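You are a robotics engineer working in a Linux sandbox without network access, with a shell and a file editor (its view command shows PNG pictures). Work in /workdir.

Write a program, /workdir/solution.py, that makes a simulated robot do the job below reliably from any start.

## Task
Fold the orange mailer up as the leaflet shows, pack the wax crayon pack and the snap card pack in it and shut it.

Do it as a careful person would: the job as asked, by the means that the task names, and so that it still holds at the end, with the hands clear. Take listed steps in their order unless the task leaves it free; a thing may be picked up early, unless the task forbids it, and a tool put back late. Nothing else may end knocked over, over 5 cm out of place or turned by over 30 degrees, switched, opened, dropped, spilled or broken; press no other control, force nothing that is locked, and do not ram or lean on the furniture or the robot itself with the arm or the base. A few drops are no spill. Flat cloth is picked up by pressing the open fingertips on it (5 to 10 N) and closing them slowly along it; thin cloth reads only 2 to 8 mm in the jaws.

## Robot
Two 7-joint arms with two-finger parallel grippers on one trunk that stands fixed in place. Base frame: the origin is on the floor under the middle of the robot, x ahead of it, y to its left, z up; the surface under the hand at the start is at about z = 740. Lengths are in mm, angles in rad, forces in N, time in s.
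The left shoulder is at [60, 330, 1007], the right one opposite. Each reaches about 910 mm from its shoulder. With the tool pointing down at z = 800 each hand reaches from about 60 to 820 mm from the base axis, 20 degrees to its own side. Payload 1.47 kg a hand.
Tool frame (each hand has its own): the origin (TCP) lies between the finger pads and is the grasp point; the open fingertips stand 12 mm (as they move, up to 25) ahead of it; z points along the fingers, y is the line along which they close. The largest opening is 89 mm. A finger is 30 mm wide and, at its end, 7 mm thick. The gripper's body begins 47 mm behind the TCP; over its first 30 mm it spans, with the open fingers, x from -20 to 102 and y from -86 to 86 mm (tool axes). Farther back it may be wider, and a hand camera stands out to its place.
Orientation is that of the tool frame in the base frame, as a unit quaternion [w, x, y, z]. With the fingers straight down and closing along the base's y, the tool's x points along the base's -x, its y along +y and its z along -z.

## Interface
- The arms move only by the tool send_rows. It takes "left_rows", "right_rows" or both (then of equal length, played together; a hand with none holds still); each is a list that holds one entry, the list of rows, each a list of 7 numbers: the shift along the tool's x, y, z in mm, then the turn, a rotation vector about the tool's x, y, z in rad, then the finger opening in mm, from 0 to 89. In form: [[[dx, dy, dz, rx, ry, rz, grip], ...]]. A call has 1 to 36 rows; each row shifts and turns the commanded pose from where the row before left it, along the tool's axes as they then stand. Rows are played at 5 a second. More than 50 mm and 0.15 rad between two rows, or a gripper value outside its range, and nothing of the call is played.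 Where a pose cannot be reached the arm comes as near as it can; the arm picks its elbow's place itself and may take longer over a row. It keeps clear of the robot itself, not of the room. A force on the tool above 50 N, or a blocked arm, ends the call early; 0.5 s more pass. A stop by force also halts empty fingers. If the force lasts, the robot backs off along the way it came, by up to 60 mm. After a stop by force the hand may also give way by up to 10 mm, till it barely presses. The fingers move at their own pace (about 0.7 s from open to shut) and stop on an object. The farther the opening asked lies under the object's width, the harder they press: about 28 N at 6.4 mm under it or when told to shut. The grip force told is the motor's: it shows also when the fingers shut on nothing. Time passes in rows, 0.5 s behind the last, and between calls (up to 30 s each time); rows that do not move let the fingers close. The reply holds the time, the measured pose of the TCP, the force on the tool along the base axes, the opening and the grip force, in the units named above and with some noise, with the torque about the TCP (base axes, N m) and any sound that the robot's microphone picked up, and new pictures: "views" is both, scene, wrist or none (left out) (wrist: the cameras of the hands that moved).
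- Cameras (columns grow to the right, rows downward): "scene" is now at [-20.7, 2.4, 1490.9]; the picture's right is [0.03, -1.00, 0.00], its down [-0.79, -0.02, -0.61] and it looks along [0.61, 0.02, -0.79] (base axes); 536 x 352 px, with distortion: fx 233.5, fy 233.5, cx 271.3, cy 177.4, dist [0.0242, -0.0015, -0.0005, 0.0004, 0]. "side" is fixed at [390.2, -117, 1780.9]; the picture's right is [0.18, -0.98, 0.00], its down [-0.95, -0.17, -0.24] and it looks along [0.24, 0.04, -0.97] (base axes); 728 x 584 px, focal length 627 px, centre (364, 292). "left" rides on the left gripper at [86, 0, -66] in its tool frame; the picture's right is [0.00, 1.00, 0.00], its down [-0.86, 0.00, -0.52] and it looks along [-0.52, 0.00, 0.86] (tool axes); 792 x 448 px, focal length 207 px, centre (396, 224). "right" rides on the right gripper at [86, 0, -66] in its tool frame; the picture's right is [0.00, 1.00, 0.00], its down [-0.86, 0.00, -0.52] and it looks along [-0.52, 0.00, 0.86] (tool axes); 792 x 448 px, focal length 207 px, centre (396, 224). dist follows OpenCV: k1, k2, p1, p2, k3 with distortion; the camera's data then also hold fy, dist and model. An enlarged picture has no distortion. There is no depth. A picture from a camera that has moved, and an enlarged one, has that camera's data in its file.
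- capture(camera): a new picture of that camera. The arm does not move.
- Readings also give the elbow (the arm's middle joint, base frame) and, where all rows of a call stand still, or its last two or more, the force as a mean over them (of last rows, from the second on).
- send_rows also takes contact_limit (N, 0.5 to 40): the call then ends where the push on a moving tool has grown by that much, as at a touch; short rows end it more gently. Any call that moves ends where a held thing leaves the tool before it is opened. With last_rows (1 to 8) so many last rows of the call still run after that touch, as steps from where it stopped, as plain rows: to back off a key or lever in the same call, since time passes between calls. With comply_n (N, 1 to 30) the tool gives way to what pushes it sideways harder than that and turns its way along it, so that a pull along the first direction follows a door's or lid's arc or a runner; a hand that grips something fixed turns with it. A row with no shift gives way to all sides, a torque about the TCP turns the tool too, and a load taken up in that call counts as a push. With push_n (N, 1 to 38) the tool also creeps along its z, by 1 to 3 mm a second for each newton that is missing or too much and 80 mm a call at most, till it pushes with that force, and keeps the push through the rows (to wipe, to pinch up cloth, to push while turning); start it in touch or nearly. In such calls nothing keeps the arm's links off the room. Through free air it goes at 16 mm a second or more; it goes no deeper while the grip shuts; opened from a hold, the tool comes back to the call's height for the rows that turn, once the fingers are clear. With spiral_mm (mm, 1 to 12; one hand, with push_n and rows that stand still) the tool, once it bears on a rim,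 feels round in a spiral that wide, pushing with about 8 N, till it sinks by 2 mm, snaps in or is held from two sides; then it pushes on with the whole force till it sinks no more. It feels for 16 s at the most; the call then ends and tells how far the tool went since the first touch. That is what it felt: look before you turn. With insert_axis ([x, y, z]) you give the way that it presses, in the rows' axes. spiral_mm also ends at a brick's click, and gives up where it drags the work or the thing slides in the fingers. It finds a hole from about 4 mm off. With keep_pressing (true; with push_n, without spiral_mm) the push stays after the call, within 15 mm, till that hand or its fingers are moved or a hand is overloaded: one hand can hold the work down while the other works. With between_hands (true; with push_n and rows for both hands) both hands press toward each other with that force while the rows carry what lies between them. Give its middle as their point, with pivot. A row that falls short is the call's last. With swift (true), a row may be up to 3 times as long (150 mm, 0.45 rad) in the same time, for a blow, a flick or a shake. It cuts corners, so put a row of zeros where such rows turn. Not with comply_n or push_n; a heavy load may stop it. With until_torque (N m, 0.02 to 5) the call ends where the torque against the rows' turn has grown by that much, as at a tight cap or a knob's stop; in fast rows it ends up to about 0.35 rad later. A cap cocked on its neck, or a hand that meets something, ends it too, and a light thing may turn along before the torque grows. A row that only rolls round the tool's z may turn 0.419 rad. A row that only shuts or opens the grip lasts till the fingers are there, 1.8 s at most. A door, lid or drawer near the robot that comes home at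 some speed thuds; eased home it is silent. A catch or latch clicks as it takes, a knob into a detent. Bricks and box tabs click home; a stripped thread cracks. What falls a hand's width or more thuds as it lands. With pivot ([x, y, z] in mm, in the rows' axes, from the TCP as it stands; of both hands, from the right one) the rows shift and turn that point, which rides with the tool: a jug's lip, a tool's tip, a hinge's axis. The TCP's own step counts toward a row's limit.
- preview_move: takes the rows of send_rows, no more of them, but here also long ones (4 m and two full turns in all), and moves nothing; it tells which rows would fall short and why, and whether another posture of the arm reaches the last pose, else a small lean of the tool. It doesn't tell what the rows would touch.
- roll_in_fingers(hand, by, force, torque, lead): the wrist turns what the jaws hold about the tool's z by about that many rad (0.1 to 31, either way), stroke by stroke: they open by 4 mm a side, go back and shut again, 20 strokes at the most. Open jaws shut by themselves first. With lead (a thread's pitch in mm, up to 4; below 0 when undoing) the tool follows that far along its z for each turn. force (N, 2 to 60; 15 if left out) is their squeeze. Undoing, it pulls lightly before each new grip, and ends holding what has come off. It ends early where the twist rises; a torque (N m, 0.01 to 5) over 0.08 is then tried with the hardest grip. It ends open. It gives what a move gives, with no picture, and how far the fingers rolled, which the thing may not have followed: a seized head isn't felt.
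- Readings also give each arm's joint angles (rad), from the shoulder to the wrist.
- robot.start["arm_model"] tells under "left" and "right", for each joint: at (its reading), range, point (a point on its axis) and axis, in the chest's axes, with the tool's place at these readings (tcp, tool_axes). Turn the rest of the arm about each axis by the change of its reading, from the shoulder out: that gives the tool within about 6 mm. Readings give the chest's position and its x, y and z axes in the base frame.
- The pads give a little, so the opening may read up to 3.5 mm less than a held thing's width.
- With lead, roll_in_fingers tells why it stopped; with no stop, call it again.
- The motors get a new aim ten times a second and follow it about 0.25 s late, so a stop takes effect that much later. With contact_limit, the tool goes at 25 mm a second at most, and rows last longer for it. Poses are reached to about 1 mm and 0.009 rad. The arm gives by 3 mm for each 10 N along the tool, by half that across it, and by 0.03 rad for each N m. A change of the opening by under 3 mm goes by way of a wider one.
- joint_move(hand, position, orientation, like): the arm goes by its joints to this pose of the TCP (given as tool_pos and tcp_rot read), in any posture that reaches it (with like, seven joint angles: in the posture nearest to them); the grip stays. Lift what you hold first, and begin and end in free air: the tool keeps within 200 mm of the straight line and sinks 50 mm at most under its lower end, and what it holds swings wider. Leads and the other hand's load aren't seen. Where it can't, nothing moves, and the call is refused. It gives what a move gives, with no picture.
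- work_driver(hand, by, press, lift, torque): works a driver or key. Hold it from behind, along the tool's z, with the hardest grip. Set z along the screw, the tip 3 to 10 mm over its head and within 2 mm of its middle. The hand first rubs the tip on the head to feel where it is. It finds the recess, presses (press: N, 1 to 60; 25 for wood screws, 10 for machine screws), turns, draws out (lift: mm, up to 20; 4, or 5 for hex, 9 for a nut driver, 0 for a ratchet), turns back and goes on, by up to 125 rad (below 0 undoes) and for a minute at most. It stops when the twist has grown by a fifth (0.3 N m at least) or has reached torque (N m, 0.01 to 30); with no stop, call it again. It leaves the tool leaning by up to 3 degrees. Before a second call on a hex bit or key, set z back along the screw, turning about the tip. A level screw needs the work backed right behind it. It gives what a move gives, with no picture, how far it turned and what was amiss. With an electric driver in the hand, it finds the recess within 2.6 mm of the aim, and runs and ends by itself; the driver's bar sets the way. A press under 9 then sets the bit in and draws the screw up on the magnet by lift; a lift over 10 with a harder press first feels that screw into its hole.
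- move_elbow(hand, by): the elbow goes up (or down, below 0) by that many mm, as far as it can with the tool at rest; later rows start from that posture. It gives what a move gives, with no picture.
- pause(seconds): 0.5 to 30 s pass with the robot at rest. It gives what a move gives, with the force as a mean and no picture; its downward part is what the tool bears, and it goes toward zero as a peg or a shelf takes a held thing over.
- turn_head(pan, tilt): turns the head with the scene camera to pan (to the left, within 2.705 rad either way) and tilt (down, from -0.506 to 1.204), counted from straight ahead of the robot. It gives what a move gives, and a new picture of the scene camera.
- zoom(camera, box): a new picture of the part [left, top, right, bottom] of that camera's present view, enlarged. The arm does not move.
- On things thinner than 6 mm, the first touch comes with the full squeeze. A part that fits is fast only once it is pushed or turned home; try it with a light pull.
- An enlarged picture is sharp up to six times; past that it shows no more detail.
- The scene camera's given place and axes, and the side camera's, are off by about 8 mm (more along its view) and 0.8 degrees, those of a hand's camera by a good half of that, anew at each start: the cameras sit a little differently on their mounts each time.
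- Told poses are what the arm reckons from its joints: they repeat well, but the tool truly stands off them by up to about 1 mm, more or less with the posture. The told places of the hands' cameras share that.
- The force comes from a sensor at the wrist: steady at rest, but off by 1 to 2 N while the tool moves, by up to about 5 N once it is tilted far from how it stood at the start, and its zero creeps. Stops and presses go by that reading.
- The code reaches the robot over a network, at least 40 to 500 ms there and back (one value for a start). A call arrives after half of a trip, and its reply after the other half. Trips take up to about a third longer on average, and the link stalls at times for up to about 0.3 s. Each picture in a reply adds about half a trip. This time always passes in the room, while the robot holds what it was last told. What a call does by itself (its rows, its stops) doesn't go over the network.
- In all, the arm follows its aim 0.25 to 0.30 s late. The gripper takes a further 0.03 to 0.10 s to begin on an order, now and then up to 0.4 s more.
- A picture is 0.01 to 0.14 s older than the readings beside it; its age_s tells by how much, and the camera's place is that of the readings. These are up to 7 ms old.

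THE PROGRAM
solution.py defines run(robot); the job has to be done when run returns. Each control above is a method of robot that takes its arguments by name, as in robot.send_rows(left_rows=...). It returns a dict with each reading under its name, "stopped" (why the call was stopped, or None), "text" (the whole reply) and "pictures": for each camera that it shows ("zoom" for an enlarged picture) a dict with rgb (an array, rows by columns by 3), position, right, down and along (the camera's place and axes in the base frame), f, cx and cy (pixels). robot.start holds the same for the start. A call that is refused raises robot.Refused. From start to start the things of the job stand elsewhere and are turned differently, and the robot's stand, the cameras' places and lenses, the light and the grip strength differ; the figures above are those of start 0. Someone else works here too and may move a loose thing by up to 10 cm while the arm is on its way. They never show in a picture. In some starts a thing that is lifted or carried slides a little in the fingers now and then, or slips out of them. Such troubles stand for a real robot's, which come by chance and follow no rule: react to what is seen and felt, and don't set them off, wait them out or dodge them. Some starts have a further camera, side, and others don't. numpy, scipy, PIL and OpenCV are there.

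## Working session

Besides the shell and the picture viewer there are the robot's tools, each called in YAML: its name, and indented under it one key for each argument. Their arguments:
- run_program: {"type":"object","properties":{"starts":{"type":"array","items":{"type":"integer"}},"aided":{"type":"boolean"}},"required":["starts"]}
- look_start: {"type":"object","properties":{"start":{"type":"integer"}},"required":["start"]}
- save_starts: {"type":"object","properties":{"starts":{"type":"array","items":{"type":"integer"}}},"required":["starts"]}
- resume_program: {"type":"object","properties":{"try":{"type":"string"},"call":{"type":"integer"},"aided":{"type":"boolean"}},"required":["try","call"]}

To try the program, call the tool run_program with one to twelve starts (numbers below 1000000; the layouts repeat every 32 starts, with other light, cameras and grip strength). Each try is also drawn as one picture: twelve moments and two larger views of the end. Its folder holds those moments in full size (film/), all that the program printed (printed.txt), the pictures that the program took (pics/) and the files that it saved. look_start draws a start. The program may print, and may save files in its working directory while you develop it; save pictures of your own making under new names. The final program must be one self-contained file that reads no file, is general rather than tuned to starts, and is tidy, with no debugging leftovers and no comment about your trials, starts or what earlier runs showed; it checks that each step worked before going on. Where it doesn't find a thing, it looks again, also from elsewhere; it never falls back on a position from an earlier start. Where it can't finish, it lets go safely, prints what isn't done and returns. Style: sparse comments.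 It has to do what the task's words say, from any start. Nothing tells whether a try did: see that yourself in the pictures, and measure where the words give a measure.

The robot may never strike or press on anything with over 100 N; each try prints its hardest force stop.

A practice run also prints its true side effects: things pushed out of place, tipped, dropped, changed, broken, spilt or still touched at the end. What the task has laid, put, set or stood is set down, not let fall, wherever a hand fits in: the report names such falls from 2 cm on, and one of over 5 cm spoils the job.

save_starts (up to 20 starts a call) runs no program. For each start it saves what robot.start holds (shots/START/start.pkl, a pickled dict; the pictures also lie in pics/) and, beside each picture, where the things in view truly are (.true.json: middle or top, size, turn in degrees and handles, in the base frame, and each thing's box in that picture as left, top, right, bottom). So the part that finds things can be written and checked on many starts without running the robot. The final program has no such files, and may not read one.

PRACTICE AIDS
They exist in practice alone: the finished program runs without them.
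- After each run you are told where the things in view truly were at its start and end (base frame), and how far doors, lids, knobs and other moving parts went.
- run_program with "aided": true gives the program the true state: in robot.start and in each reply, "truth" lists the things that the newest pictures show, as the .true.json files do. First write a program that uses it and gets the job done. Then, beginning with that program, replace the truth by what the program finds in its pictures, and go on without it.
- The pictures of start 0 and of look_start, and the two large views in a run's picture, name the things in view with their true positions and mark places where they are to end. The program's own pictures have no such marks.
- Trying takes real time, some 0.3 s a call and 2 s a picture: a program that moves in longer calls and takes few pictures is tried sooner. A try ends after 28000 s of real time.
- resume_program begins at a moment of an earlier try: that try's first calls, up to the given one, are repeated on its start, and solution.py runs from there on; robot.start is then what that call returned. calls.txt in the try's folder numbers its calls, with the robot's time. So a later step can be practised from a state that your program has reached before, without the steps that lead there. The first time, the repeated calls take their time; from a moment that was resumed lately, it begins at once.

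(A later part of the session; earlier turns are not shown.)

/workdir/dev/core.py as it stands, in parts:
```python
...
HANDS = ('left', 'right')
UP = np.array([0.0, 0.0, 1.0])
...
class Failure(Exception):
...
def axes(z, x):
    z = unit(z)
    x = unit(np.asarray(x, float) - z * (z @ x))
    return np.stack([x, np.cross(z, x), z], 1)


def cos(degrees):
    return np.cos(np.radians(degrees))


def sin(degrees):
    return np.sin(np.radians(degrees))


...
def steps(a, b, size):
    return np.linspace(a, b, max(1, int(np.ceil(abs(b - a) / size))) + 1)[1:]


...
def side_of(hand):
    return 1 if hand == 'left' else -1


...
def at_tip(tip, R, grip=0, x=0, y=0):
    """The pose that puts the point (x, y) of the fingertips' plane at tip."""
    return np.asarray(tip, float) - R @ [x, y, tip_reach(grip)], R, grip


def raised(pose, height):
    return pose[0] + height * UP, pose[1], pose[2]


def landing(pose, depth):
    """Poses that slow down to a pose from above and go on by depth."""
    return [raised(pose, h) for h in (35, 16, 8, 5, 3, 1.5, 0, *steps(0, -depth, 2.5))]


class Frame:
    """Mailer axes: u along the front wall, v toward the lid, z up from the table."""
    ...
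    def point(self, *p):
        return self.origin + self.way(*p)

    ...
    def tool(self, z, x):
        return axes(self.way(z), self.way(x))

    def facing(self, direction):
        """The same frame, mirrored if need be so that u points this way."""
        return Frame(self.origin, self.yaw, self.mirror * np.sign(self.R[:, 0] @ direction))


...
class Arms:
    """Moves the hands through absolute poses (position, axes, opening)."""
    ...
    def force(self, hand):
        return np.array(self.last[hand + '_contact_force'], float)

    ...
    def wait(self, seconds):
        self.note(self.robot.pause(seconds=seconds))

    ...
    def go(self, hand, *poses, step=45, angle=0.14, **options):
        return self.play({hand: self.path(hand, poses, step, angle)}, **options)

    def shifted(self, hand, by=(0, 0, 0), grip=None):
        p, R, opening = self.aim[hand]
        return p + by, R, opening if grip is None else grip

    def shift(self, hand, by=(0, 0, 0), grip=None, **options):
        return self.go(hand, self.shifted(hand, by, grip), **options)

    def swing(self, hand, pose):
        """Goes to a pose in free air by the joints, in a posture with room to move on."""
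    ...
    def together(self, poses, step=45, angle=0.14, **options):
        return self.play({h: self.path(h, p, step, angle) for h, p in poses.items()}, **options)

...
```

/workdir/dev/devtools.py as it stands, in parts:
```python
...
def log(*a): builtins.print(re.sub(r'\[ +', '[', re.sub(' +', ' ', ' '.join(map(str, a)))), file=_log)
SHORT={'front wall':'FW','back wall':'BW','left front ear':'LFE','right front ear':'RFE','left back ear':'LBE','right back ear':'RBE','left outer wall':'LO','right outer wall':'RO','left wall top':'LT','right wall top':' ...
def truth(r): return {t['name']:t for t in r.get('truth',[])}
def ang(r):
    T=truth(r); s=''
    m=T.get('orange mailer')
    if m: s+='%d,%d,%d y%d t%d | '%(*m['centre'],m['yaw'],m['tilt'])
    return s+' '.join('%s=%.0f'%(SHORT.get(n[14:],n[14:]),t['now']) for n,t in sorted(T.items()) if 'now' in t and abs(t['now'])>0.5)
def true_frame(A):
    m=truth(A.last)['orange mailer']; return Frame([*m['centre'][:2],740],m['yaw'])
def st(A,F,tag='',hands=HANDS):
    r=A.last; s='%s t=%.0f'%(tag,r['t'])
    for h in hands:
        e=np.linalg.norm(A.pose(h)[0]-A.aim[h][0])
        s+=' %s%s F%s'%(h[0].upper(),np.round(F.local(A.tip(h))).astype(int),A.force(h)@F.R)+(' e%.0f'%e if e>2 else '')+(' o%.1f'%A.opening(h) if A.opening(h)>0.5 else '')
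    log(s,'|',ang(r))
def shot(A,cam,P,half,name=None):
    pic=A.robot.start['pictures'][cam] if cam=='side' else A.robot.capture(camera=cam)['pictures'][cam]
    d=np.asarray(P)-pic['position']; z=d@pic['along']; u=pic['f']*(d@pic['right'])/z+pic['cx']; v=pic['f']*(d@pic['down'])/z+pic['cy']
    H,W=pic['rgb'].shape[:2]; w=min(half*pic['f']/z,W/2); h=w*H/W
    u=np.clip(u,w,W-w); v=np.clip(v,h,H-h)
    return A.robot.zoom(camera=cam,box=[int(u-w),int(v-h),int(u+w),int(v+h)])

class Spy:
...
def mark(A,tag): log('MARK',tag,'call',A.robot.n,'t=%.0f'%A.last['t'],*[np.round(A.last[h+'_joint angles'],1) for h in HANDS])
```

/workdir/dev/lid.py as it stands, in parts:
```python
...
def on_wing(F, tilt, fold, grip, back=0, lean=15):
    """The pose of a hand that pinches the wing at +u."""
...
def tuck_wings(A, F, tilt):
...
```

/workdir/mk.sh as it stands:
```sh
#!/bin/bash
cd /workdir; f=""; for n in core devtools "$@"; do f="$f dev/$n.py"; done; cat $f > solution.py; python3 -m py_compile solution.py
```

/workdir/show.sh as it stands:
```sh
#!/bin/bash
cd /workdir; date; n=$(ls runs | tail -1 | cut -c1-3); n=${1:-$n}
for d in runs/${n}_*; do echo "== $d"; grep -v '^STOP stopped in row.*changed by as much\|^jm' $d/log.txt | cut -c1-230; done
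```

View /workdir/runs/033_start0/film.png

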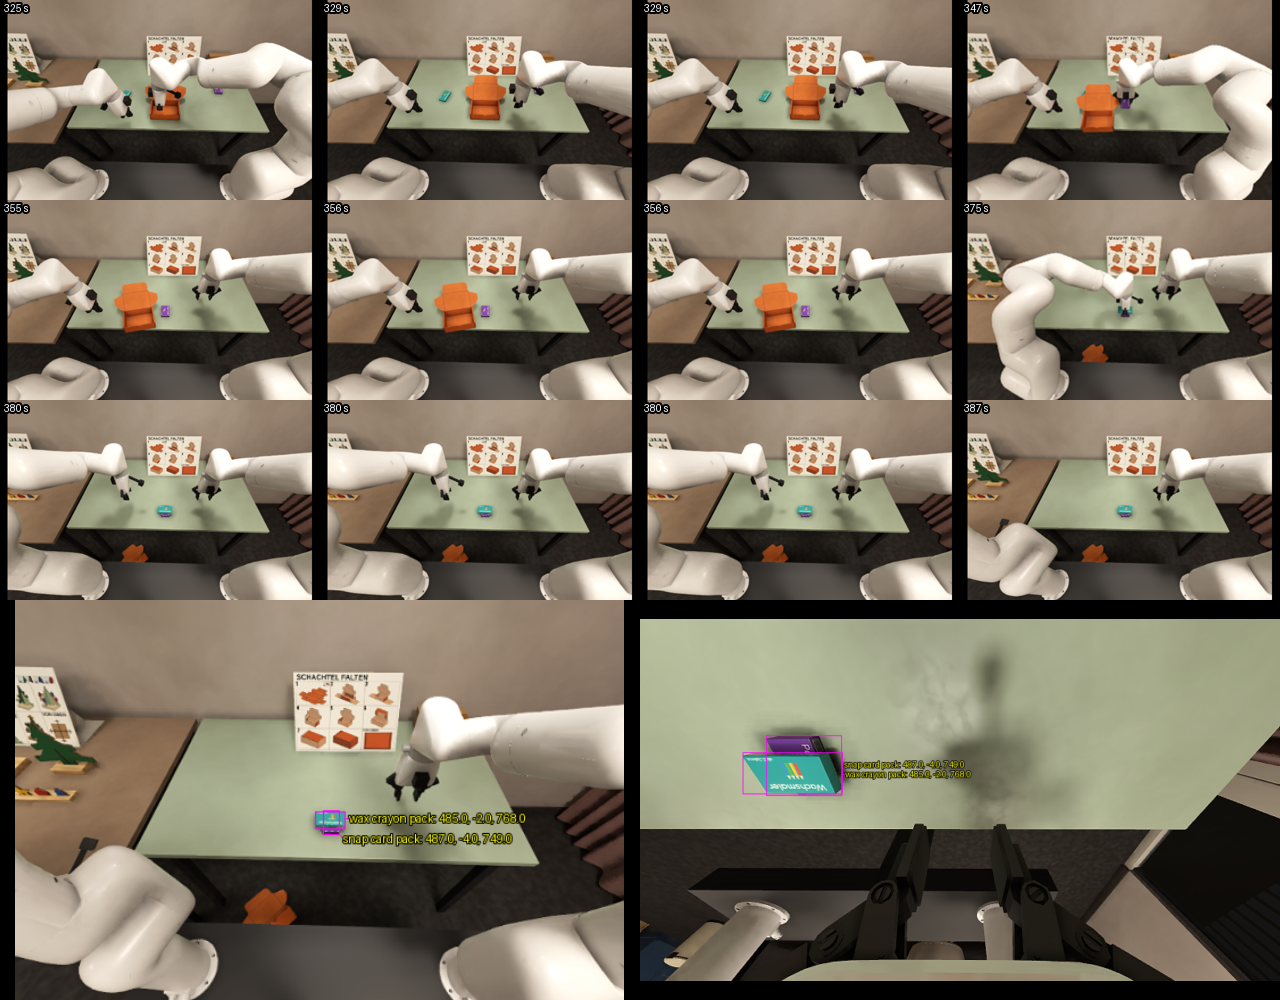

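```bash
cd /workdir && cat > dev/e14.py <<'EOF'

def leaning(way, lean):
    return axes(-UP * cos(lean) + way * sin(lean), way)

def pack(A, hand, name, F, width, level, across, lean):
    def see(cam):
        t = truth(A.robot.capture(camera=cam))[name]
        way = np.array([cos(t['yaw']), sin(t['yaw']), 0])
        c = np.array([*t['centre'][:2], 743. + 15 * sin(lean)])
        way *= np.sign(way @ (c - A.chains[hand].points[0]))
        return at_tip(c, leaning(way, lean), width)
    grasp = see('scene')
    A.shift(hand, grip=width + 24)
    A.swing(hand, raised(grasp, 110))
    for i in range(3):
        R = grasp[1]
        A.go(hand, (grasp[0] + 28 * UP, R, width + 24))
        seen, grasp = grasp, see(hand)
        if np.linalg.norm(seen[0] - grasp[0]) < 3: break
    A.go(hand, (grasp[0] + 8 * UP, R, width + 24), (grasp[0], R, width + 24)); st(A, F, 'at', [hand])
    A.shift(hand, grip=width - 8); st(A, F, 'grasp', [hand])
    Q = leaning(F.way(across), lean)
    goal = at_tip(F.point(0, 4, level + 3 + 15 * sin(lean)), Q, width)[0]
    if not A.go(hand, (grasp[0] + 10 * UP, R, width - 8), (grasp[0] + 90 * UP, R, width - 8)): raise Failure('lift')
    above = np.r_[goal[:2], grasp[0][2] + 90]
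    out = np.array([0, side_of(hand) * 230, 0])
    if not A.go(hand, (above + out, Q, width - 8), (above, Q, width - 8), (above, Q, width - 8)): raise Failure('carry')
    A.go(hand, (goal + 30 * UP, Q, width - 8), (goal + 8 * UP, Q, width - 8), step=30); st(A, F, 'above', [hand])
    A.go(hand, (goal - 3 * UP, Q, width - 8), contact_limit=3); st(A, F, 'down', [hand])
    A.shift(hand, grip=width + 6)
    A.go(hand, (above, Q, width + 6), (above, Q, width + 6), (above + out + 30 * UP, Q, width + 6)); st(A, F, 'put', [hand])
    log(truth(A.robot.capture(camera='scene')).get(name))

def run(robot):
    A = Arms(Spy(robot)); t0 = time.time(); edge = 348
    for h in HANDS: A.aim[h] = (*A.aim[h][:2], 0)
    A.shift('left', [0, 150, 40])
    F = true_frame(A)
    pack(A, 'right', 'snap card pack', F, 56, 2.5, [0, 1, 0], 15)
    pack(A, 'left', 'wax crayon pack', F, 52, 21.5, [1, 0, 0], 0)
    mark(A, 'packed')
    shot(A, 'scene', F.point(0, 0, 50), 250)
    F = true_frame(A)
    tuck_wings(A, F, -45)
    mark(A, 'wings')
    A.wait(3); st(A, F, 'rest')
    shot(A, 'scene', F.point(0, 0, 50), 250)
    log(time.time() - t0)
EOF
./mk.sh cage walls sides lid e14
```

```text
(no output)
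```

resume_program:
  try: "030_start0"
  call: 137
  aided: true

```text
start 0: the program ran to its end; ended at 425 s after 57 calls; force stops 0; side effects: none; picture: runs/034_start0/film.png
truly, at the start (base frame, mm): orange mailer middle [547.0, 40.0, 741.0], turned -108.0 degrees; wax crayon pack middle [614.0, 295.0, 749.0], turned 163.0 degrees; orange mailer inside top [551.0, 39.0, 743.0], turned -108.0 degrees; snap card pack middle [696.0, -403.0, 749.0], turned 177.0 degrees; orange mailer right inner wall middle [486.0, -144.0, 741.0], turned to 0.0 degrees (shut 90.0, open 0.0); orange mailer right wall top middle [497.0, -112.0, 741.0], turned to 0.0 degrees (shut 90.0, open 0.0); orange mailer right outer wall middle [508.0, -79.0, 741.0], turned to -0.0 degrees (shut 90.0, open 0.0); orange mailer right front ear middle [429.0, -42.0, 741.0], turned to -0.0 degrees (shut 90.0, open 0.0); orange mailer right back ear middle [593.0, -96.0, 741.0], turned to 0.0 degrees (shut 90.0, open 0.0); orange mailer left front ear middle [501.0, 176.0, 741.0], turned to -0.0 degrees (shut 90.0, open 0.0); orange mailer front wall middle [464.0, 68.0, 741.0], turned to 0.0 degrees (shut 90.0, open 0.0); orange mailer left outer wall middle [586.0, 159.0, 741.0], turned to -0.0 degrees (shut 90.0, open 0.0); orange mailer left wall top middle [597.0, 192.0, 741.0], turned to 0.0 degrees (shut 90.0, open 0.0); orange mailer right lid wing middle [680.0, -115.0, 741.0], turned to 0.0 degrees (shut 90.0, open 0.0); orange mailer left inner wall middle [608.0, 224.0, 741.0], turned to 0.0 degrees (shut 90.0, open 0.0); orange mailer back wall middle [631.0, 12.0, 741.0], turned to -0.0 degrees (shut 90.0, open 0.0)
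truly, at the end (base frame, mm): orange mailer middle [418.0, -1.0, 741.0], turned -89.0 degrees; wax crayon pack middle [417.0, -3.0, 771.0], turned 91.0 degrees; orange mailer inside top [422.0, -1.0, 743.0], turned -89.0 degrees; snap card pack middle [418.0, -3.0, 752.0], turned -179.0 degrees; orange mailer left lid wing middle [458.0, 96.0, 860.0], turned to 52.3 degrees (shut 90.0, open 0.0); orange mailer right lid wing middle [461.0, -97.0, 860.0], turned to 52.4 degrees (shut 90.0, open 0.0); orange mailer left wall top middle [416.0, 89.0, 804.0], turned to 92.8 degrees (shut 90.0, open 0.0); orange mailer right wall top middle [420.0, -91.0, 805.0], turned to 89.7 degrees (shut 90.0, open 0.0); orange mailer left outer wall middle [416.0, 92.0, 773.0], turned to 89.6 degrees (shut 90.0, open 0.0); orange mailer right outer wall middle [420.0, -95.0, 773.0], turned to 89.6 degrees (shut 90.0, open 0.0); orange mailer left front ear middle [385.0, 88.0, 772.0], turned to 89.5 degrees (shut 90.0, open 0.0); orange mailer left inner wall middle [416.0, 85.0, 773.0], turned to 86.6 degrees (shut 90.0, open 0.0); orange mailer right inner wall middle [420.0, -88.0, 774.0], turned to 89.6 degrees (shut 90.0, open 0.0); orange mailer left back ear middle [448.0, 89.0, 772.0], turned to 89.5 degrees (shut 90.0, open 0.0); orange mailer tuck flap middle [481.0, 0.0, 942.0], turned to 0.3 degrees (shut 90.0, open 0.0); orange mailer lid middle [478.0, 0.0, 859.0], turned to -0.6 degrees (shut 90.0, open 0.0)
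truly, parts that move: orange mailer right inner wall turns from 90 (shut) to 0 (open) degrees: 0 at the start, 0 to 89.6 on the way, 89.6 at the end; orange mailer right wall top turns from 90 (shut) to 0 (open) degrees: 0 at the start, 0 to 89.7 on the way, 89.7 at the end; orange mailer right outer wall turns from 90 (shut) to 0 (open) degrees: -0 at the start, -0 to 89.6 on the way, 89.6 at the end; orange mailer right front ear turns from 90 (shut) to 0 (open) degrees: -0 at the start, -0 to 89.5 on the way, 89.5 at the end; orange mailer right back ear turns from 90 (shut) to 0 (open) degrees: 0 at the start, 0 to 89.5 on the way, 89.5 at the end; orange mailer left front ear turns from 90 (shut) to 0 (open) degrees: -0 at the start, -0 to 89.5 on the way, 89.5 at the end; orange mailer front wall turns from 90 (shut) to 0 (open) degrees: 0 at the start, 0 to 89.9 on the way, 89.9 at the end; orange mailer left outer wall turns from 90 (shut) to 0 (open) degrees: -0 at the start, -0 to 89.6 on the way, 89.6 at the end
```

```bash
cd /workdir && ./show.sh | cut -c1-220
```

```text
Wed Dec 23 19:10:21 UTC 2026
== runs/034_start0
at t=339 R[345 213 13] F[0.2 -0.1 -0.4] o80.4 | 481,-2,741 y-90 t0 | LI=86 LO=90 LT=93 lid=-45 RBE=90 RI=90 RW=1 RO=90 RT=90
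grasp t=341 R[345 214 7] F[-0.1 -0.2 -0.3] o55.9 | 481,-2,741 y-90 t0 | LI=86 LO=90 LT=93 lid=-45 RBE=90 RI=90 RW=1 RO=90 RT=90
above t=348 R[0 4 17] F[-0.3 -0.6 -0.9] o55.9 | 481,-2,741 y-90 t0 | BW=88 FW=90 LI=86 LO=90 LT=93 lid=-45 RBE=90 RI=90 RW=1 RO=90 RT=90
down t=350 R[0 5 10] F[0. 0. -0.1] o55.9 | 481,-1,741 y-90 t0 | BW=88 FW=90 LI=86 LO=90 LT=93 lid=-45 RBE=90 RI=90 RW=1 RO=90 RT=90
put t=354 R[229 3 128] F[-0.4 -0.2 -0.5] o61.9 | 481,-1,741 y-90 t0 | BW=88 FW=90 LI=86 LO=90 LT=93 lid=-45 RBE=90 RI=90 RW=1 RO=90 RT=90
{'name': 'snap card pack', 'centre': [486.0, -3.0, 752.0], 'size': [82.0, 56.0, 19.0], 'yaw': 180.0, 'tilt': 0, 'foot_top_z': [743.0, 762.0]}
at t=363 L[-297 133 9] F[0. 0. 0.] o76.3 | 481,-1,741 y-90 t0 | BW=88 FW=90 LBE=90 LI=86 LO=90 LT=93 lid=-45 RI=90 RW=1 RO=90 RT=90
grasp t=365 L[-297 133 3] F[0.4 0.1 0.1] o52.1 | 481,-1,741 y-90 t0 | BW=88 FW=90 LBE=90 LI=86 LO=90 LT=93 lid=-45 RI=90 RW=1 RO=90 RT=90
above t=373 L[0 4 33] F[0.3 -0. -0.7] o52.1 | 481,-1,741 y-90 t0 | BW=88 FW=90 LBE=90 LI=86 LO=90 LT=93 lid=-45 RI=90 RW=1 RO=90 RT=90
down t=374 L[0 4 25] F[0. 0.1 0.6] o52.1 | 481,-1,741 y-90 t0 | BW=88 FW=90 LBE=90 LI=86 LO=90 LT=93 lid=-45 RI=90 RW=1 RO=90 RT=90
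put t=378 L[-231 3 124] F[-0.1 -0.2 -0.2] o58.1 | 481,-1,741 y-90 t0 | BW=88 FW=90 LBE=90 LI=86 LO=90 LT=93 lid=-45 RI=90 RW=1 RO=90 RT=90
{'name': 'wax crayon pack', 'centre': [485.0, -2.0, 771.0], 'size': [95.0, 52.0, 18.0], 'yaw': 90.0, 'tilt': 0, 'foot_top_z': [762.0, 780.0]}
MARK packed call 31 t=378 [0. -0. 0.2 2.3 0. 0.8 -1.3] [0.2 -0.2 0.1 2.6 -0.1 0.5 0.3]
astride t=390 L[-104 101 107] F[1.3 0.2 0.8] o43.9 R[104 101 108] F[0.2 -0.1 -0.2] o43.9 | 481,-1,741 y-90 t0 | BW=88 LBE=90 LI=86 LO=90 LT=93 lid=-45 RI=90 RW=1 RO=90 RT=90
pinch t=392 L[-103 101 107] F[0.6 1. 1.3] o2.9 R[103 100 107] F[-0.2 -0.3 -0.4] o2.9 | 481,-1,742 y-90 t0 | BW=88 LBE=90 LI=86 LO=90 LT=93 lid=-43 RI=90 RO=90 RT=90
erect t=394 L[-103 56 125] F[2.2 0.9 -1.2] o3.1 R[104 57 126] F[-1.4 -0.6 1.1] o2.9 | 479,-1,742 y-90 t1 | BW=88 LBE=90 LI=86 LO=90 LT=93 lid=2 RI=90 RW=1 RO=90 RT=90
lean t=398 L[-111 58 129] F[0. 0.3 0.1] o16.1 R[104 56 125] F[-0.1 0. -0.9] o2.9 | 479,-2,742 y-90 t0 | BW=88 LBE=90 LI=86 LO=90 LT=93 lid=2 RI=90 RO=90 RT=90
pinch t=400 L[-111 57 129] F[0. 0.3 -0.2] o2.9 R[104 56 125] F[-0. -0.5 -0.7] o2.9 | 479,-2,742 y-90 t0 | BW=88 LBE=90 LI=86 LO=90 LT=93 lid=2 RI=90 RO=90 RT=90
lean t=403 L[-111 58 129] F[0.7 -0. 0.2] o2.9 R[111 57 129] F[-0.1 0. -0.4] o16.1 | 480,-2,742 y-90 t0 | BW=88 LBE=90 LI=87 LO=90 LT=93 lid=2 RI=90 RO=90 RT=90
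pinch t=405 L[-111 57 129] F[0.6 0.5 -0.1] o2.9 R[111 57 130] F[-0.1 -0.1 -0.6] o2.9 | 479,-2,742 y-90 t0 | BW=88 LBE=90 LI=87 LO=90 LT=93 lid=2 RI=90 RO=90 RT=90
MARK upright call 46 t=405 [0.1 0.2 0.3 2. 0.3 0.8 -1.4] [0.1 0.2 0.3 2.1 0.3 0.8 -1.4]
w45 t=407 L[-102 36 129] F[0.2 1. 0. ] o3.1 R[102 36 130] F[-0.6 -0.4 -0.5] o3.1 | 479,-2,742 y-90 t0 | BW=88 LBE=90 LI=87 LW=45 LO=90 LT=93 lid=2 RI=90 RW=45 RO=90 RT=90
w94 t=410 L[-79 29 130] F[3.7 0.2 0.1] o3.1 R[79 29 130] F[-3.2 0.1 -0.3] o3.1 | 480,-1,742 y-90 t0 | BW=88 LBE=90 LI=87 LW=94 LO=90 LT=93 lid=2 RI=90 RW=93 RO=90 RT=90
t15 t=412 L[-79 13 121] F[3.7 0.5 0.1] o3.1 R[79 13 121] F[-3.9 0.4 0.4] o3.1 | 481,-1,742 y-90 t1 | BW=88 LBE=90 LI=87 LW=94 LO=90 LT=93 lid=16 RI=90 RW=93 RO=90 RT=90
t28 t=413 L[-79 1 109] F[3.8 0.6 -0.1] o3.1 R[80 2 110] F[-3.9 0. 0.3] e2 o3.1 | 480,-2,742 y-90 t0 | FW=90 LBE=90 LI=87 LW=93 LO=90 LT=93 lid=29 RI=90 RW=93 RO=90 RT=90
t42 t=415 L[-80 -7 94] F[2.5 0.6 0.1] o3.1 R[80 -8 95] F[-3.5 0.1 0.4] e2 o3.1 | 481,-1,742 y-90 t0 | FW=90 LBE=90 LI=87 LW=92 LO=90 LT=93 lid=43 RI=90 RW=92 RO=90 RT=90
open t=417 L[-81 -8 94] F[-0.3 0.4 0.5] o13.9 R[81 -8 94] F[0.3 -0.2 -0.3] o13.9 | 480,-2,741 y-90 t0 | FW=90 LBE=90 LI=87 LW=84 LO=90 LT=93 lid=24 RI=90 RW=84 RO=90 RT=90
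out t=418 L[-81 -59 127] F[-0.9 1. -0.3] o13.9 R[80 -58 126] F[0.8 -0.1 -1. ] o13.9 | 418,-1,741 y-89 t0 | FW=90 LBE=90 LI=87 LW=84 LO=90 LT=93 RI=90 RW=84 RO=90 RT=90
away t=420 L[-230 -59 165] F[0.3 1.3 0.1] o13.9 R[230 -59 166] F[-0.4 -0.3 -0.8] o13.9 | 418,-1,741 y-89 t0 | FW=90 LBE=90 LI=87 LW=52 LO=90 LT=93 lid=-1 RI=90 RW=52 RO=90 RT=90
MARK wings call 54 t=420 [0.3 -0.7 -0. 3. -2.1 0.3 2.3] [0.3 -0.7 -0. 3. -2.1 0.3 2.3]
rest t=424 L[-230 -59 166] F[0.3 0.8 -0.2] o13.9 R[230 -58 166] F[-0.4 -0.4 -0.6] o13.9 | 418,-1,741 y-89 t0 | FW=90 LBE=90 LI=87 LW=52 LO=90 LT=93 lid=-1 RI=90 RW=52 RO=90 RT=90
187.55405712127686
```

```bash
cd /workdir && cat > dev/e16.py <<'EOF'

def tq(A, F, tag):
    A.wait(0.6)
    log(tag, *[np.round(1000 * np.array(A.last[h + '_ft_torque']) @ F.R) for h in HANDS], *[A.force(h) @ F.R for h in HANDS], ang(A.last)[-70:])

def behind(F, z, v=72):
    R = F.tool([0, sin(10), -cos(10)], [1, 0, 0])
    return at_tip(F.point(25, v + (63 - z) * sin(10), z), R)

def on_flap(F, tilt, fold, d=46):
    a = tilt + fold
    pitch = np.interp(a, (55, 150), (5, 45))
    R = F.tool([0, sin(pitch), -cos(pitch)], [-1, 0, 0])
    out = 1.3 + 6 * abs(cos(a - pitch))
    return at_tip(F.point(25, 57 - 110 * sin(tilt) - d * sin(a) + out * cos(a), 63.3 + 110 * cos(tilt) + d * cos(a) + out * sin(a)), R)

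def run(robot):
    A = Arms(Spy(robot)); t0 = time.time()
    for h in HANDS: A.aim[h] = (*A.aim[h][:2], 0)
    F = Frame([481, -1.5, 740], -90)
    sides = {h: F.facing([0, side_of(h), 0]) for h in HANDS}
    tq(A, F, 'w0')
    for a, b in ((0, 15), (15, 30), (30, 60), (60, 90), (90, 75), (75, 60), (60, 45), (45, 93)):
        A.together({h: [on_wing(sides[h], 0, w, 0) for w in steps(a, b, 6)] for h in HANDS}); tq(A, F, 'w%d' % b)
    for a, b in ((0, 25), (25, 48)):
        A.together({h: [on_wing(sides[h], t, np.interp(t, (20, 40), (93, 90)), 0) for t in steps(a, b, 4)] for h in HANDS}); tq(A, F, 't%d' % b)
    mark(A, 'in')
    L, R = sides['left'], sides['right']
    A.shift('left', grip=14); st(A, F, 'open')
    A.go('left', on_wing(L, 48, 90, 14, 45), step=15); st(A, F, 'out')
    A.go('left', A.shifted('left', L.way(130, 0, 30), 0))
    A.swing('left', raised(behind(L, 60, 110), 110)); st(A, F, 'swung')
    A.go('left', behind(L, 60, 82), behind(L, 50, 74), behind(L, 46), behind(L, 44), behind(L, 43)); st(A, F, 'behind')
    A.shift('right', grip=14); st(A, F, 'open')
    A.go('right', on_wing(R, 48, 90, 14, 45), step=15); st(A, F, 'out')
    A.go('right', A.shifted('right', R.way(130, 0, 30), 0)); mark(A, 'held')
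    shot(A, 'right', F.point(0, 0, 100), 150)
    A.swing('right', raised(on_flap(R, 54, -20), 50)); st(A, F, 'swung')
    A.go('right', on_flap(R, 54, -20))
    for a in range(-20, 110, 20):
        A.go('right', *[on_flap(R, 54, f) for f in steps(a, min(a + 20, 112), 7)]); st(A, F, 'f%d' % (a + 20))
    mark(A, 'flap')
    for z in (36, 29, 22):
        A.go('left', behind(L, z), step=4); st(A, F, 'z%d' % z)
    A.go('right', A.shifted('right', F.way(0, -40, 10))); st(A, F, 'off')
    top = at_tip(F.point(0, -35, 64.5), on_flap(R, 0, 0)[1])
    A.go('right', (A.aim['right'][0] + 70 * UP, top[1], 0), raised(top, 70))
    A.go('right', raised(top, 15), step=15); st(A, F, 'top')
    A.go('left', A.shifted('left', F.way(0, 30, 20)), A.shifted('left', L.way(100, 60, 120)))
    A.go('right', *landing(top, 4)[2:]); st(A, F, 'shut'); mark(A, 'shut')
    A.go('right', raised(top, 6), raised(top, 12), raised(top, 60), step=15); st(A, F, 'free')
    A.wait(5); st(A, F, 'rest')
    log(time.time() - t0)
EOF
./mk.sh cage walls sides lid e16
```

```text
(no output)
```

resume_program:
  try: "034_start0"
  call: 183
  aided: true

```text
start 0: the program crashed; ended at 459 s after 32 calls; force stops 0; side effects: gift mailer lid is still touched; picture: runs/035_start0/film.png
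truly, at the start (base frame, mm): orange mailer middle [547.0, 40.0, 741.0], turned -108.0 degrees; wax crayon pack middle [614.0, 295.0, 749.0], turned 163.0 degrees; orange mailer inside top [551.0, 39.0, 743.0], turned -108.0 degrees; snap card pack middle [696.0, -403.0, 749.0], turned 177.0 degrees; orange mailer right inner wall middle [486.0, -144.0, 741.0], turned to 0.0 degrees (shut 90.0, open 0.0); orange mailer right wall top middle [497.0, -112.0, 741.0], turned to 0.0 degrees (shut 90.0, open 0.0); orange mailer right outer wall middle [508.0, -79.0, 741.0], turned to -0.0 degrees (shut 90.0, open 0.0); orange mailer right front ear middle [429.0, -42.0, 741.0], turned to -0.0 degrees (shut 90.0, open 0.0); orange mailer right back ear middle [593.0, -96.0, 741.0], turned to 0.0 degrees (shut 90.0, open 0.0); orange mailer left front ear middle [501.0, 176.0, 741.0], turned to -0.0 degrees (shut 90.0, open 0.0); orange mailer front wall middle [464.0, 68.0, 741.0], turned to 0.0 degrees (shut 90.0, open 0.0); orange mailer left outer wall middle [586.0, 159.0, 741.0], turned to -0.0 degrees (shut 90.0, open 0.0); orange mailer left wall top middle [597.0, 192.0, 741.0], turned to 0.0 degrees (shut 90.0, open 0.0); orange mailer right lid wing middle [680.0, -115.0, 741.0], turned to 0.0 degrees (shut 90.0, open 0.0); orange mailer left inner wall middle [608.0, 224.0, 741.0], turned to 0.0 degrees (shut 90.0, open 0.0); orange mailer back wall middle [631.0, 12.0, 741.0], turned to -0.0 degrees (shut 90.0, open 0.0)
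truly, at the end (base frame, mm): orange mailer middle [481.0, -3.0, 741.0], turned -90.0 degrees; wax crayon pack middle [480.0, -5.0, 771.0], turned 90.0 degrees; orange mailer inside top [485.0, -3.0, 743.0], turned -90.0 degrees; snap card pack middle [481.0, -6.0, 752.0], turned 180.0 degrees; orange mailer back wall middle [537.0, -3.0, 773.0], turned to 91.2 degrees (shut 90.0, open 0.0); orange mailer lid middle [492.0, -3.0, 837.0], turned to 52.8 degrees (shut 90.0, open 0.0); orange mailer left lid wing middle [478.0, 79.0, 818.0], turned to 88.2 degrees (shut 90.0, open 0.0); orange mailer left wall top middle [481.0, 87.0, 804.0], turned to 92.6 degrees (shut 90.0, open 0.0); orange mailer left inner wall middle [481.0, 83.0, 773.0], turned to 86.7 degrees (shut 90.0, open 0.0); orange mailer left outer wall middle [481.0, 90.0, 773.0], turned to 89.6 degrees (shut 90.0, open 0.0); orange mailer right back ear middle [512.0, -94.0, 771.0], turned to 89.5 degrees (shut 90.0, open 0.0); orange mailer right lid wing middle [478.0, -86.0, 818.0], turned to 88.2 degrees (shut 90.0, open 0.0); orange mailer front wall middle [425.0, -3.0, 773.0], turned to 89.8 degrees (shut 90.0, open 0.0); orange mailer right wall top middle [481.0, -94.0, 805.0], turned to 89.6 degrees (shut 90.0, open 0.0); orange mailer right inner wall middle [481.0, -90.0, 774.0], turned to 89.7 degrees (shut 90.0, open 0.0); orange mailer right outer wall middle [481.0, -97.0, 773.0], turned to 89.6 degrees (shut 90.0, open 0.0)
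truly, parts that move: orange mailer right inner wall turns from 90 (shut) to 0 (open) degrees: 0 at the start, 0 to 89.7 on the way, 89.7 at the end; orange mailer right wall top turns from 90 (shut) to 0 (open) degrees: 0 at the start, 0 to 89.7 on the way, 89.6 at the end; orange mailer right outer wall turns from 90 (shut) to 0 (open) degrees: -0 at the start, -0 to 89.6 on the way, 89.6 at the end; orange mailer right front ear turns from 90 (shut) to 0 (open) degrees: -0 at the start, -0 to 89.5 on the way, 89.5 at the end; orange mailer right back ear turns from 90 (shut) to 0 (open) degrees: 0 at the start, 0 to 89.5 on the way, 89.5 at the end; orange mailer left front ear turns from 90 (shut) to 0 (open) degrees: -0 at the start, -0 to 89.5 on the way, 89.5 at the end; orange mailer front wall turns from 90 (shut) to 0 (open) degrees: 0 at the start, 0 to 89.9 on the way, 89.8 at the end; orange mailer left outer wall turns from 90 (shut) to 0 (open) degrees: -0 at the start, -0 to 89.6 on the way, 89.6 at the end
Traceback (most recent call last):
  File "solution.py", line 584, in run
    A.swing('right', raised(on_flap(R, 54, -20), 50)); st(A, F, 'swung')
    ~~~~~~~^^^^^^^^^^^^^^^^^^^^^^^^^^^^^^^^^^^^^^^^^^
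  File "solution.py", line 219, in swing
    self.note(self.robot.joint_move(hand=hand, position=[*map(float, p)], orientation=[w, x, y, z],
              ~~~~~~~~~~~~~~~~~~~~~^^^^^^^^^^^^^^^^^^^^^^^^^^^^^^^^^^^^^^^^^^^^^^^^^^^^^^^^^^^^^^^^
  File "solution.py", line 264, in call
    self.n+=1; r=getattr(self.r,name)(**k)
                 ~~~~~~~~~~~~~~~~~~~~^^^^^
Refused: it found no way there; nothing moved
```

```bash
cd /workdir && sed -i 's/    s+=.*tilt.*/&/' dev/devtools.py && ./show.sh | sed -E 's/ (BW|FW|LBE|LFE|LI|LO|LT|RBE|RFE|RI|RO|RT)=[0-9]+//g' | cut -c1-220
```

```text
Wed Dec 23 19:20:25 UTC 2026
== runs/035_start0
w0 [-100. 70. -30.] [0. 20. 10.] [0.5 0.4 0. ] [-0.4 0. -0.8] ,742 y-90 t0 | lid=2
w15 [-140. 90. -100.] [10. -30. 70.] [-0.1 0.7 0. ] [0.5 0.3 -0.8] | LW=14 lid=2 RW=15
w30 [-60. 50. -140.] [-0. -30. 80.] [1.5 0.1 0.3] [-0.7 0.4 -0.6] | LW=29 lid=2 RW=30
w60 [-40. 0. -100.] [50. -60. 80.] [0.6 0.5 0.6] [-0.2 0.2 1.8] | LW=60 lid=2 RW=60
w90 [-120. 10. -140.] [200. -20. 160.] [2. 1.1 1.6] [-2.4 -0.9 1.8] | LW=90 lid=2 RW=90
w75 [20. 30. -80.] [30. -90. 80.] [0.5 0.3 -0.3] [-1.7 -0.1 2.8] | LW=75 lid=2 RW=75
w60 [80. 20. -110.] [-100. -160. 100.] [3.5 0.6 -0.1] [-2. -0.9 2.9] | LW=60 lid=2 RW=60
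w45 [0. 60. -80.] [150. -40. 70.] [3.6 0.4 0.1] [-4. 0. 2.3] | LW=44 lid=2 RW=45
w93 [240. -80. -240.] [-170. 0. 190.] [4. 0.8 -0.4] [-3.8 -1.1 2.7] | LW=93 lid=2 RW=93
t25 [-380. 130. -130.] [450. -160. 120.] [3.5 0.5 0.2] [-3.6 -1.1 2.3] | LW=92 lid=26 RW=92
t48 [-100. 240. -90.] [190. -170. 110.] [4.4 1.5 0. ] [-4.3 -0.5 3.4] 0 LW=90 RW=90
MARK in call 21 t=440 [0.5 0.1 0.3 2.6 -2.1 0.9 2.7] [0.5 0.1 0.3 2.6 -2.1 0.9 2.7]
open t=443 L[-82 -10 85] F[0.2 1. 0. ] o13.9 R[82 -10 87] F[-1.9 -0.5 3.6] o3.1 | 483,-3,742 y-90 t0 | LW=88 RW=90
out t=445 L[-82 -51 105] F[0.2 1. 0.1] o13.9 R[82 -10 86] F[-1.8 -0.2 3.2] o3.1 | 483,-3,742 y-90 t0 | LW=88 lid=48 RW=90
swung t=450 L[-25 111 169] F[0. 0.1 0.1] R[83 -10 86] F[-1.5 -0.9 3.2] o3.1 | 483,-4,742 y-90 t0 | LW=88 lid=48 RW=90
behind t=452 L[-24 78 50] F[-0.5 2.1 9.5] e7 R[83 -11 86] F[0.9 -0.5 1.6] o2.9 | 483,-4,741 y-90 t0 | LW=88 lid=48 RW=90
open t=454 L[-24 77 45] F[-0.8 0.6 3. ] e2 R[82 -11 85] F[-0.3 -0.5 -0.7] o13.9 | 483,-4,741 y-90 t0 | LW=88 lid=53 RW=88
out t=455 L[-24 76 44] F[-0.4 1.2 2.9] R[82 -50 105] F[-0.3 -0.2 -0.5] o13.9 | 483,-4,741 y-90 t0 | LW=88 lid=53 RW=88
MARK held call 29 t=457 [0.8 0.5 -0.2 1.9 0. 0.6 2.2] [0.4 -0.5 0.1 3. -2.3 0.6 2.7]
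```

```bash
cd /workdir && sed -i 's/^for d in.*/for d in runs\/${n}_*; do echo "== $d"; grep -v "^STOP stopped in row.*changed by as much\\|^jm" $d\/log.txt | if [ -n "$2" ]; then sed -E "s\/ (BW|FW|LBE|LFE|LI|LO|LT|RBE|RFE|RI|RO|RT)=[0-9]+\/\/g"; else cat; fi | cut -c1-230; done/' show.sh && cat > dev/e16.py <<'EOF'

def behind(F, z, v=74):
    R = F.tool([-sin(18), sin(10), -cos(18)], [1, 0, 0])
    return at_tip(F.point(-3, v, 63) + (63 - z) * R[:, 2], R)

def on_flap(F, tilt, fold, d=46):
    a = tilt + fold
    pitch = np.interp(a, (55, 150), (15, 45))
    R = F.tool([-sin(20), sin(pitch), -cos(pitch)], [-1, 0, 0])
    normal = F.way(0, cos(a), sin(a))
    out = 1.3 + 6 * abs(normal @ R[:, 1]) + 15 * abs(normal @ R[:, 0])
    return at_tip(F.point(0, 57 - 110 * sin(tilt) - d * sin(a), 63.3 + 110 * cos(tilt) + d * cos(a)) + out * normal, R)

def run(robot):
    A = Arms(Spy(robot)); t0 = time.time()
    for h in HANDS: A.aim[h] = (*A.aim[h][:2], 0)
    F = Frame([482, -2.5, 740], -90)
    sides = {h: F.facing([0, side_of(h), 0]) for h in HANDS}
    L, R = sides['left'], sides['right']
    A.shift('left', grip=14); st(A, F, 'open')
    A.go('left', on_wing(L, 48, 90, 14, 45), step=15); st(A, F, 'out')
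    A.go('left', A.shifted('left', L.way(130, 0, 30), 0))
    A.swing('left', raised(behind(L, 60, 110), 110)); st(A, F, 'swung')
    A.go('left', behind(L, 64, 82), behind(L, 56, 75), behind(L, 52), behind(L, 51)); st(A, F, 'behind')
    A.shift('right', grip=14); st(A, F, 'open')
    A.go('left', behind(L, 45), step=3); st(A, F, 'behind')
    A.go('right', on_wing(R, 48, 90, 14, 45), step=15); st(A, F, 'out')
    A.go('right', A.shifted('right', R.way(130, 0, 30), 0)); mark(A, 'held')
    A.swing('right', raised(on_flap(R, 54, -20), 50)); st(A, F, 'swung')
    A.go('right', on_flap(R, 54, -20))
    for a in range(-20, 110, 20):
        A.go('right', *[on_flap(R, 54, f) for f in steps(a, min(a + 20, 112), 7)]); st(A, F, 'f%d' % (a + 20))
        log(ang(A.robot.capture(camera='right')))
    mark(A, 'flap')
    log(time.time() - t0)
EOF
./mk.sh cage walls sides lid e16
```

```text
(no output)
```

resume_program:
  try: "035_start0"
  call: 204
  aided: true

```text
start 0: the program ran to its end; ended at 478 s after 25 calls; force stops 0; side effects: gift mailer lid is still touched; picture: runs/036_start0/film.png
truly, at the start (base frame, mm): orange mailer middle [547.0, 40.0, 741.0], turned -108.0 degrees; wax crayon pack middle [614.0, 295.0, 749.0], turned 163.0 degrees; orange mailer inside top [551.0, 39.0, 743.0], turned -108.0 degrees; snap card pack middle [696.0, -403.0, 749.0], turned 177.0 degrees; orange mailer right inner wall middle [486.0, -144.0, 741.0], turned to 0.0 degrees (shut 90.0, open 0.0); orange mailer right wall top middle [497.0, -112.0, 741.0], turned to 0.0 degrees (shut 90.0, open 0.0); orange mailer right outer wall middle [508.0, -79.0, 741.0], turned to -0.0 degrees (shut 90.0, open 0.0); orange mailer right front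 ear middle [429.0, -42.0, 741.0], turned to -0.0 degrees (shut 90.0, open 0.0); orange mailer right back ear middle [593.0, -96.0, 741.0], turned to 0.0 degrees (shut 90.0, open 0.0); orange mailer left front ear middle [501.0, 176.0, 741.0], turned to -0.0 degrees (shut 90.0, open 0.0); orange mailer front wall middle [464.0, 68.0, 741.0], turned to 0.0 degrees (shut 90.0, open 0.0); orange mailer left outer wall middle [586.0, 159.0, 741.0], turned to -0.0 degrees (shut 90.0, open 0.0); orange mailer left wall top middle [597.0, 192.0, 741.0], turned to 0.0 degrees (shut 90.0, open 0.0); orange mailer right lid wing middle [680.0, -115.0, 741.0], turned to 0.0 degrees (shut 90.0, open 0.0); orange mailer left inner wall middle [608.0, 224.0, 741.0], turned to 0.0 degrees (shut 90.0, open 0.0); orange mailer back wall middle [631.0, 12.0, 741.0], turned to -0.0 degrees (shut 90.0, open 0.0)
truly, at the end (base frame, mm): orange mailer middle [481.0, -4.0, 741.0], turned -90.0 degrees; wax crayon pack middle [480.0, -5.0, 771.0], turned 90.0 degrees; orange mailer inside top [485.0, -4.0, 743.0], turned -90.0 degrees; snap card pack middle [481.0, -6.0, 752.0], turned 180.0 degrees; orange mailer back wall middle [537.0, -4.0, 773.0], turned to 91.0 degrees (shut 90.0, open 0.0); orange mailer lid middle [492.0, -4.0, 837.0], turned to 52.8 degrees (shut 90.0, open 0.0); orange mailer tuck flap middle [426.0, -4.0, 886.0], turned to 0.3 degrees (shut 90.0, open 0.0); orange mailer left lid wing middle [479.0, 79.0, 818.0], turned to 88.1 degrees (shut 90.0, open 0.0); orange mailer right lid wing middle [478.0, -87.0, 818.0], turned to 88.1 degrees (shut 90.0, open 0.0); orange mailer left wall top middle [481.0, 86.0, 804.0], turned to 92.6 degrees (shut 90.0, open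 0.0); orange mailer right wall top middle [481.0, -94.0, 805.0], turned to 89.6 degrees (shut 90.0, open 0.0); orange mailer left inner wall middle [481.0, 83.0, 773.0], turned to 86.8 degrees (shut 90.0, open 0.0); orange mailer right inner wall middle [481.0, -90.0, 774.0], turned to 89.7 degrees (shut 90.0, open 0.0); orange mailer left outer wall middle [481.0, 90.0, 773.0], turned to 89.6 degrees (shut 90.0, open 0.0); orange mailer right outer wall middle [481.0, -97.0, 773.0], turned to 89.6 degrees (shut 90.0, open 0.0); orange mailer front wall middle [425.0, -4.0, 773.0], turned to 89.8 degrees (shut 90.0, open 0.0)
truly, parts that move: orange mailer right inner wall turns from 90 (shut) to 0 (open) degrees: 0 at the start, 0 to 89.7 on the way, 89.7 at the end; orange mailer right wall top turns from 90 (shut) to 0 (open) degrees: 0 at the start, 0 to 89.7 on the way, 89.6 at the end; orange mailer right outer wall turns from 90 (shut) to 0 (open) degrees: -0 at the start, -0 to 89.6 on the way, 89.6 at the end; orange mailer right front ear turns from 90 (shut) to 0 (open) degrees: -0 at the start, -0 to -0 on the way, -0 at the end; orange mailer right back ear turns from 90 (shut) to 0 (open) degrees: 0 at the start, 0 to 0 on the way, 0 at the end; orange mailer left front ear turns from 90 (shut) to 0 (open) degrees: -0 at the start, -0 to -0 on the way, -0 at the end; orange mailer front wall turns from 90 (shut) to 0 (open) degrees: 0 at the start, 0 to 89.9 on the way, 89.8 at the end; orange mailer left outer wall turns from 90 (shut) to 0 (open) degrees: -0 at the start, -0 to 89.6 on the way, 89.6 at the end
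```

```bash
cd /workdir && ./show.sh 036 s
```

```text
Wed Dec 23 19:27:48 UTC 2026
== runs/036_start0
open t=443 L[-83 -11 86] F[0.1 1. -0.1] o13.9 R[81 -11 87] F[-1.9 -0.6 3.2] o3.1 | 483,-3,742 y-90 t0 | LW=88 lid=48 RW=90
out t=444 L[-82 -53 105] F[0.4 0.5 -0.1] e2 o13.9 R[81 -11 87] F[-1.8 -0.7 3.3] o3.1 | 483,-3,742 y-91 t0 | LW=88 lid=48 RW=90
swung t=450 L[5 110 170] F[0. 0.1 0.4] R[81 -11 87] F[-1.2 -1. 3.4] o3.1 | 483,-4,742 y-90 t0 | LW=88 lid=48 RW=90
behind t=452 L[6 77 55] F[-0.9 1.4 4.5] e3 R[82 -11 86] F[-1.4 -1.1 2.5] o3.1 | 483,-4,741 y-90 t0 | LW=88 lid=48 RW=90
open t=454 L[6 77 54] F[-1. 0.6 3.6] e2 R[81 -12 85] F[-0.3 -0.4 -0.7] e2 o13.9 | 483,-4,741 y-90 t0 | LW=88 lid=49 RW=88
behind t=455 L[8 78 49] F[-0.8 0.6 4.6] e3 R[81 -12 85] F[-0.2 -0.6 -0.7] e2 o13.9 | 483,-4,741 y-90 t0 | LW=88 lid=53 RW=88
out t=456 L[8 78 48] F[0.1 2. 3.5] e2 R[83 -51 104] F[-0.5 -0.5 -0.3] o13.9 | 482,-4,741 y-90 t0 | LW=88 lid=53 RW=88
MARK held call 9 t=459 [0.6 0.5 -0.1 2. 0.5 0.4 1.7] [0.4 -0.5 0.1 3. -2.3 0.6 2.7]
swung t=465 L[8 77 47] F[-0.1 0.7 3.1] R[0 -51 220] F[-0. -0.1 -0.8] | 481,-4,741 y-90 t0 | LW=88 lid=53 RW=88
REACH 11 right hand out of reach, approached as far as the arm can: row 1 (row 1: the arm would meet the other arm; short by 16.0 mm and 0.0 rad) [0.6 0.5 -0.1 2. 0.5 0.4 1.7] [0.9 -0.2 -0.2 2.4 0.1 0.5 -1. ]
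REACH 12 right hand out of reach, approached as far as the arm can: row 1 (row 1: the arm would meet the other arm; short by 42.0 mm and 0.0 rad) [0.6 0.5 -0.1 2. 0.5 0.4 1.7] [0.9 -0.2 -0.2 2.4 0.1 0.5 -1. ]
f0 t=467 L[8 77 47] F[-0.2 0.7 3.1] R[0 -51 210] F[-0.1 -0.3 -0.5] | 481,-4,741 y-90 t0 | LW=88 lid=53 RW=88
481,-4,741 y-90 t0 | LW=88 lid=53 RW=88
REACH 14 right hand out of reach, approached as far as the arm can: row 1 (row 1: the arm would meet the other arm; short by 27.0 mm and 0.017 rad) [0.6 0.5 -0.1 2. 0.5 0.4 1.7] [0.9 -0.2 -0.2 2.4 0.1 0.5 -1. ]
f20 t=469 L[8 77 47] F[-0.2 0.6 3. ] R[0 -51 210] F[-0.1 -0.4 -0.7] | 481,-4,741 y-90 t0 | LW=88 lid=53 RW=88
481,-4,741 y-90 t0 | LW=88 lid=53 RW=88
REACH 16 right hand out of reach, approached as far as the arm can: row 1 (row 1: the arm would meet the other arm; short by 37.0 mm and 0.07 rad) [0.6 0.5 -0.1 2. 0.5 0.4 1.7] [0.9 -0.2 -0.2 2.4 0.1 0.5 -1. ]
f40 t=470 L[8 77 47] F[-0.1 0.6 3.2] R[0 -51 210] F[-0.1 -0.4 -0.7] | 481,-4,741 y-90 t0 | LW=88 lid=53 RW=88
481,-4,741 y-90 t0 | LW=88 lid=53 RW=88
REACH 18 right hand out of reach, approached as far as the arm can: row 1 (row 1: the arm would meet the other arm; short by 31.0 mm and 0.087 rad) [0.6 0.5 -0.1 2. 0.5 0.4 1.7] [0.9 -0.2 -0.2 2.4 0.1 0.5 -1. ]
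f60 t=472 L[8 77 47] F[-0.1 0.6 3.2] R[0 -51 210] F[-0.1 -0.4 -0.7] | 481,-4,741 y-90 t0 | LW=88 lid=53 RW=88
481,-4,741 y-90 t0 | LW=88 lid=53 RW=88
REACH 20 right hand out of reach, approached as far as the arm can: row 1 (row 1: the arm would meet the other arm; short by 36.0 mm and 0.122 rad) [0.6 0.5 -0.1 2. 0.5 0.4 1.7] [0.9 -0.2 -0.2 2.4 0.1 0.5 -1. ]
f80 t=474 L[8 77 47] F[0. 0.5 3.2] R[0 -51 210] F[-0.2 -0.6 -0.7] | 481,-4,741 y-90 t0 | LW=88 lid=53 RW=88
481,-4,741 y-90 t0 | LW=88 lid=53 RW=88
REACH 22 right hand out of reach, approached as far as the arm can: row 1 (row 1: the arm would meet the other arm; short by 30.0 mm and 0.122 rad) [0.6 0.5 -0.1 2. 0.5 0.4 1.7] [0.9 -0.2 -0.2 2.4 0.1 0.5 -1. ]
f100 t=475 L[8 77 47] F[-0.1 0.6 3.2] R[0 -51 210] F[-0.2 -0.4 -0.7] | 481,-4,741 y-90 t0 | LW=88 lid=53 RW=88
481,-4,741 y-90 t0 | LW=88 lid=53 RW=88
REACH 24 right hand out of reach, approached as far as the arm can: row 1 (row 1: the arm would meet the other arm; short by 32.0 mm and 0.122 rad) [0.6 0.5 -0.1 2. 0.5 0.4 1.7] [0.9 -0.2 -0.2 2.4 0.1 0.5 -1. ]
f120 t=477 L[8 76 47] F[-0.1 0.6 3.2] R[0 -51 210] F[-0.1 -0.4 -0.6] | 481,-4,741 y-90 t0 | LW=88 lid=53 RW=88
481,-4,741 y-90 t0 | LW=88 lid=53 RW=88
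MARK flap call 25 t=477 [0.6 0.5 -0.1 2. 0.5 0.4 1.7] [0.9 -0.2 -0.2 2.4 0.1 0.5 -1. ]
116.64636087417603
```

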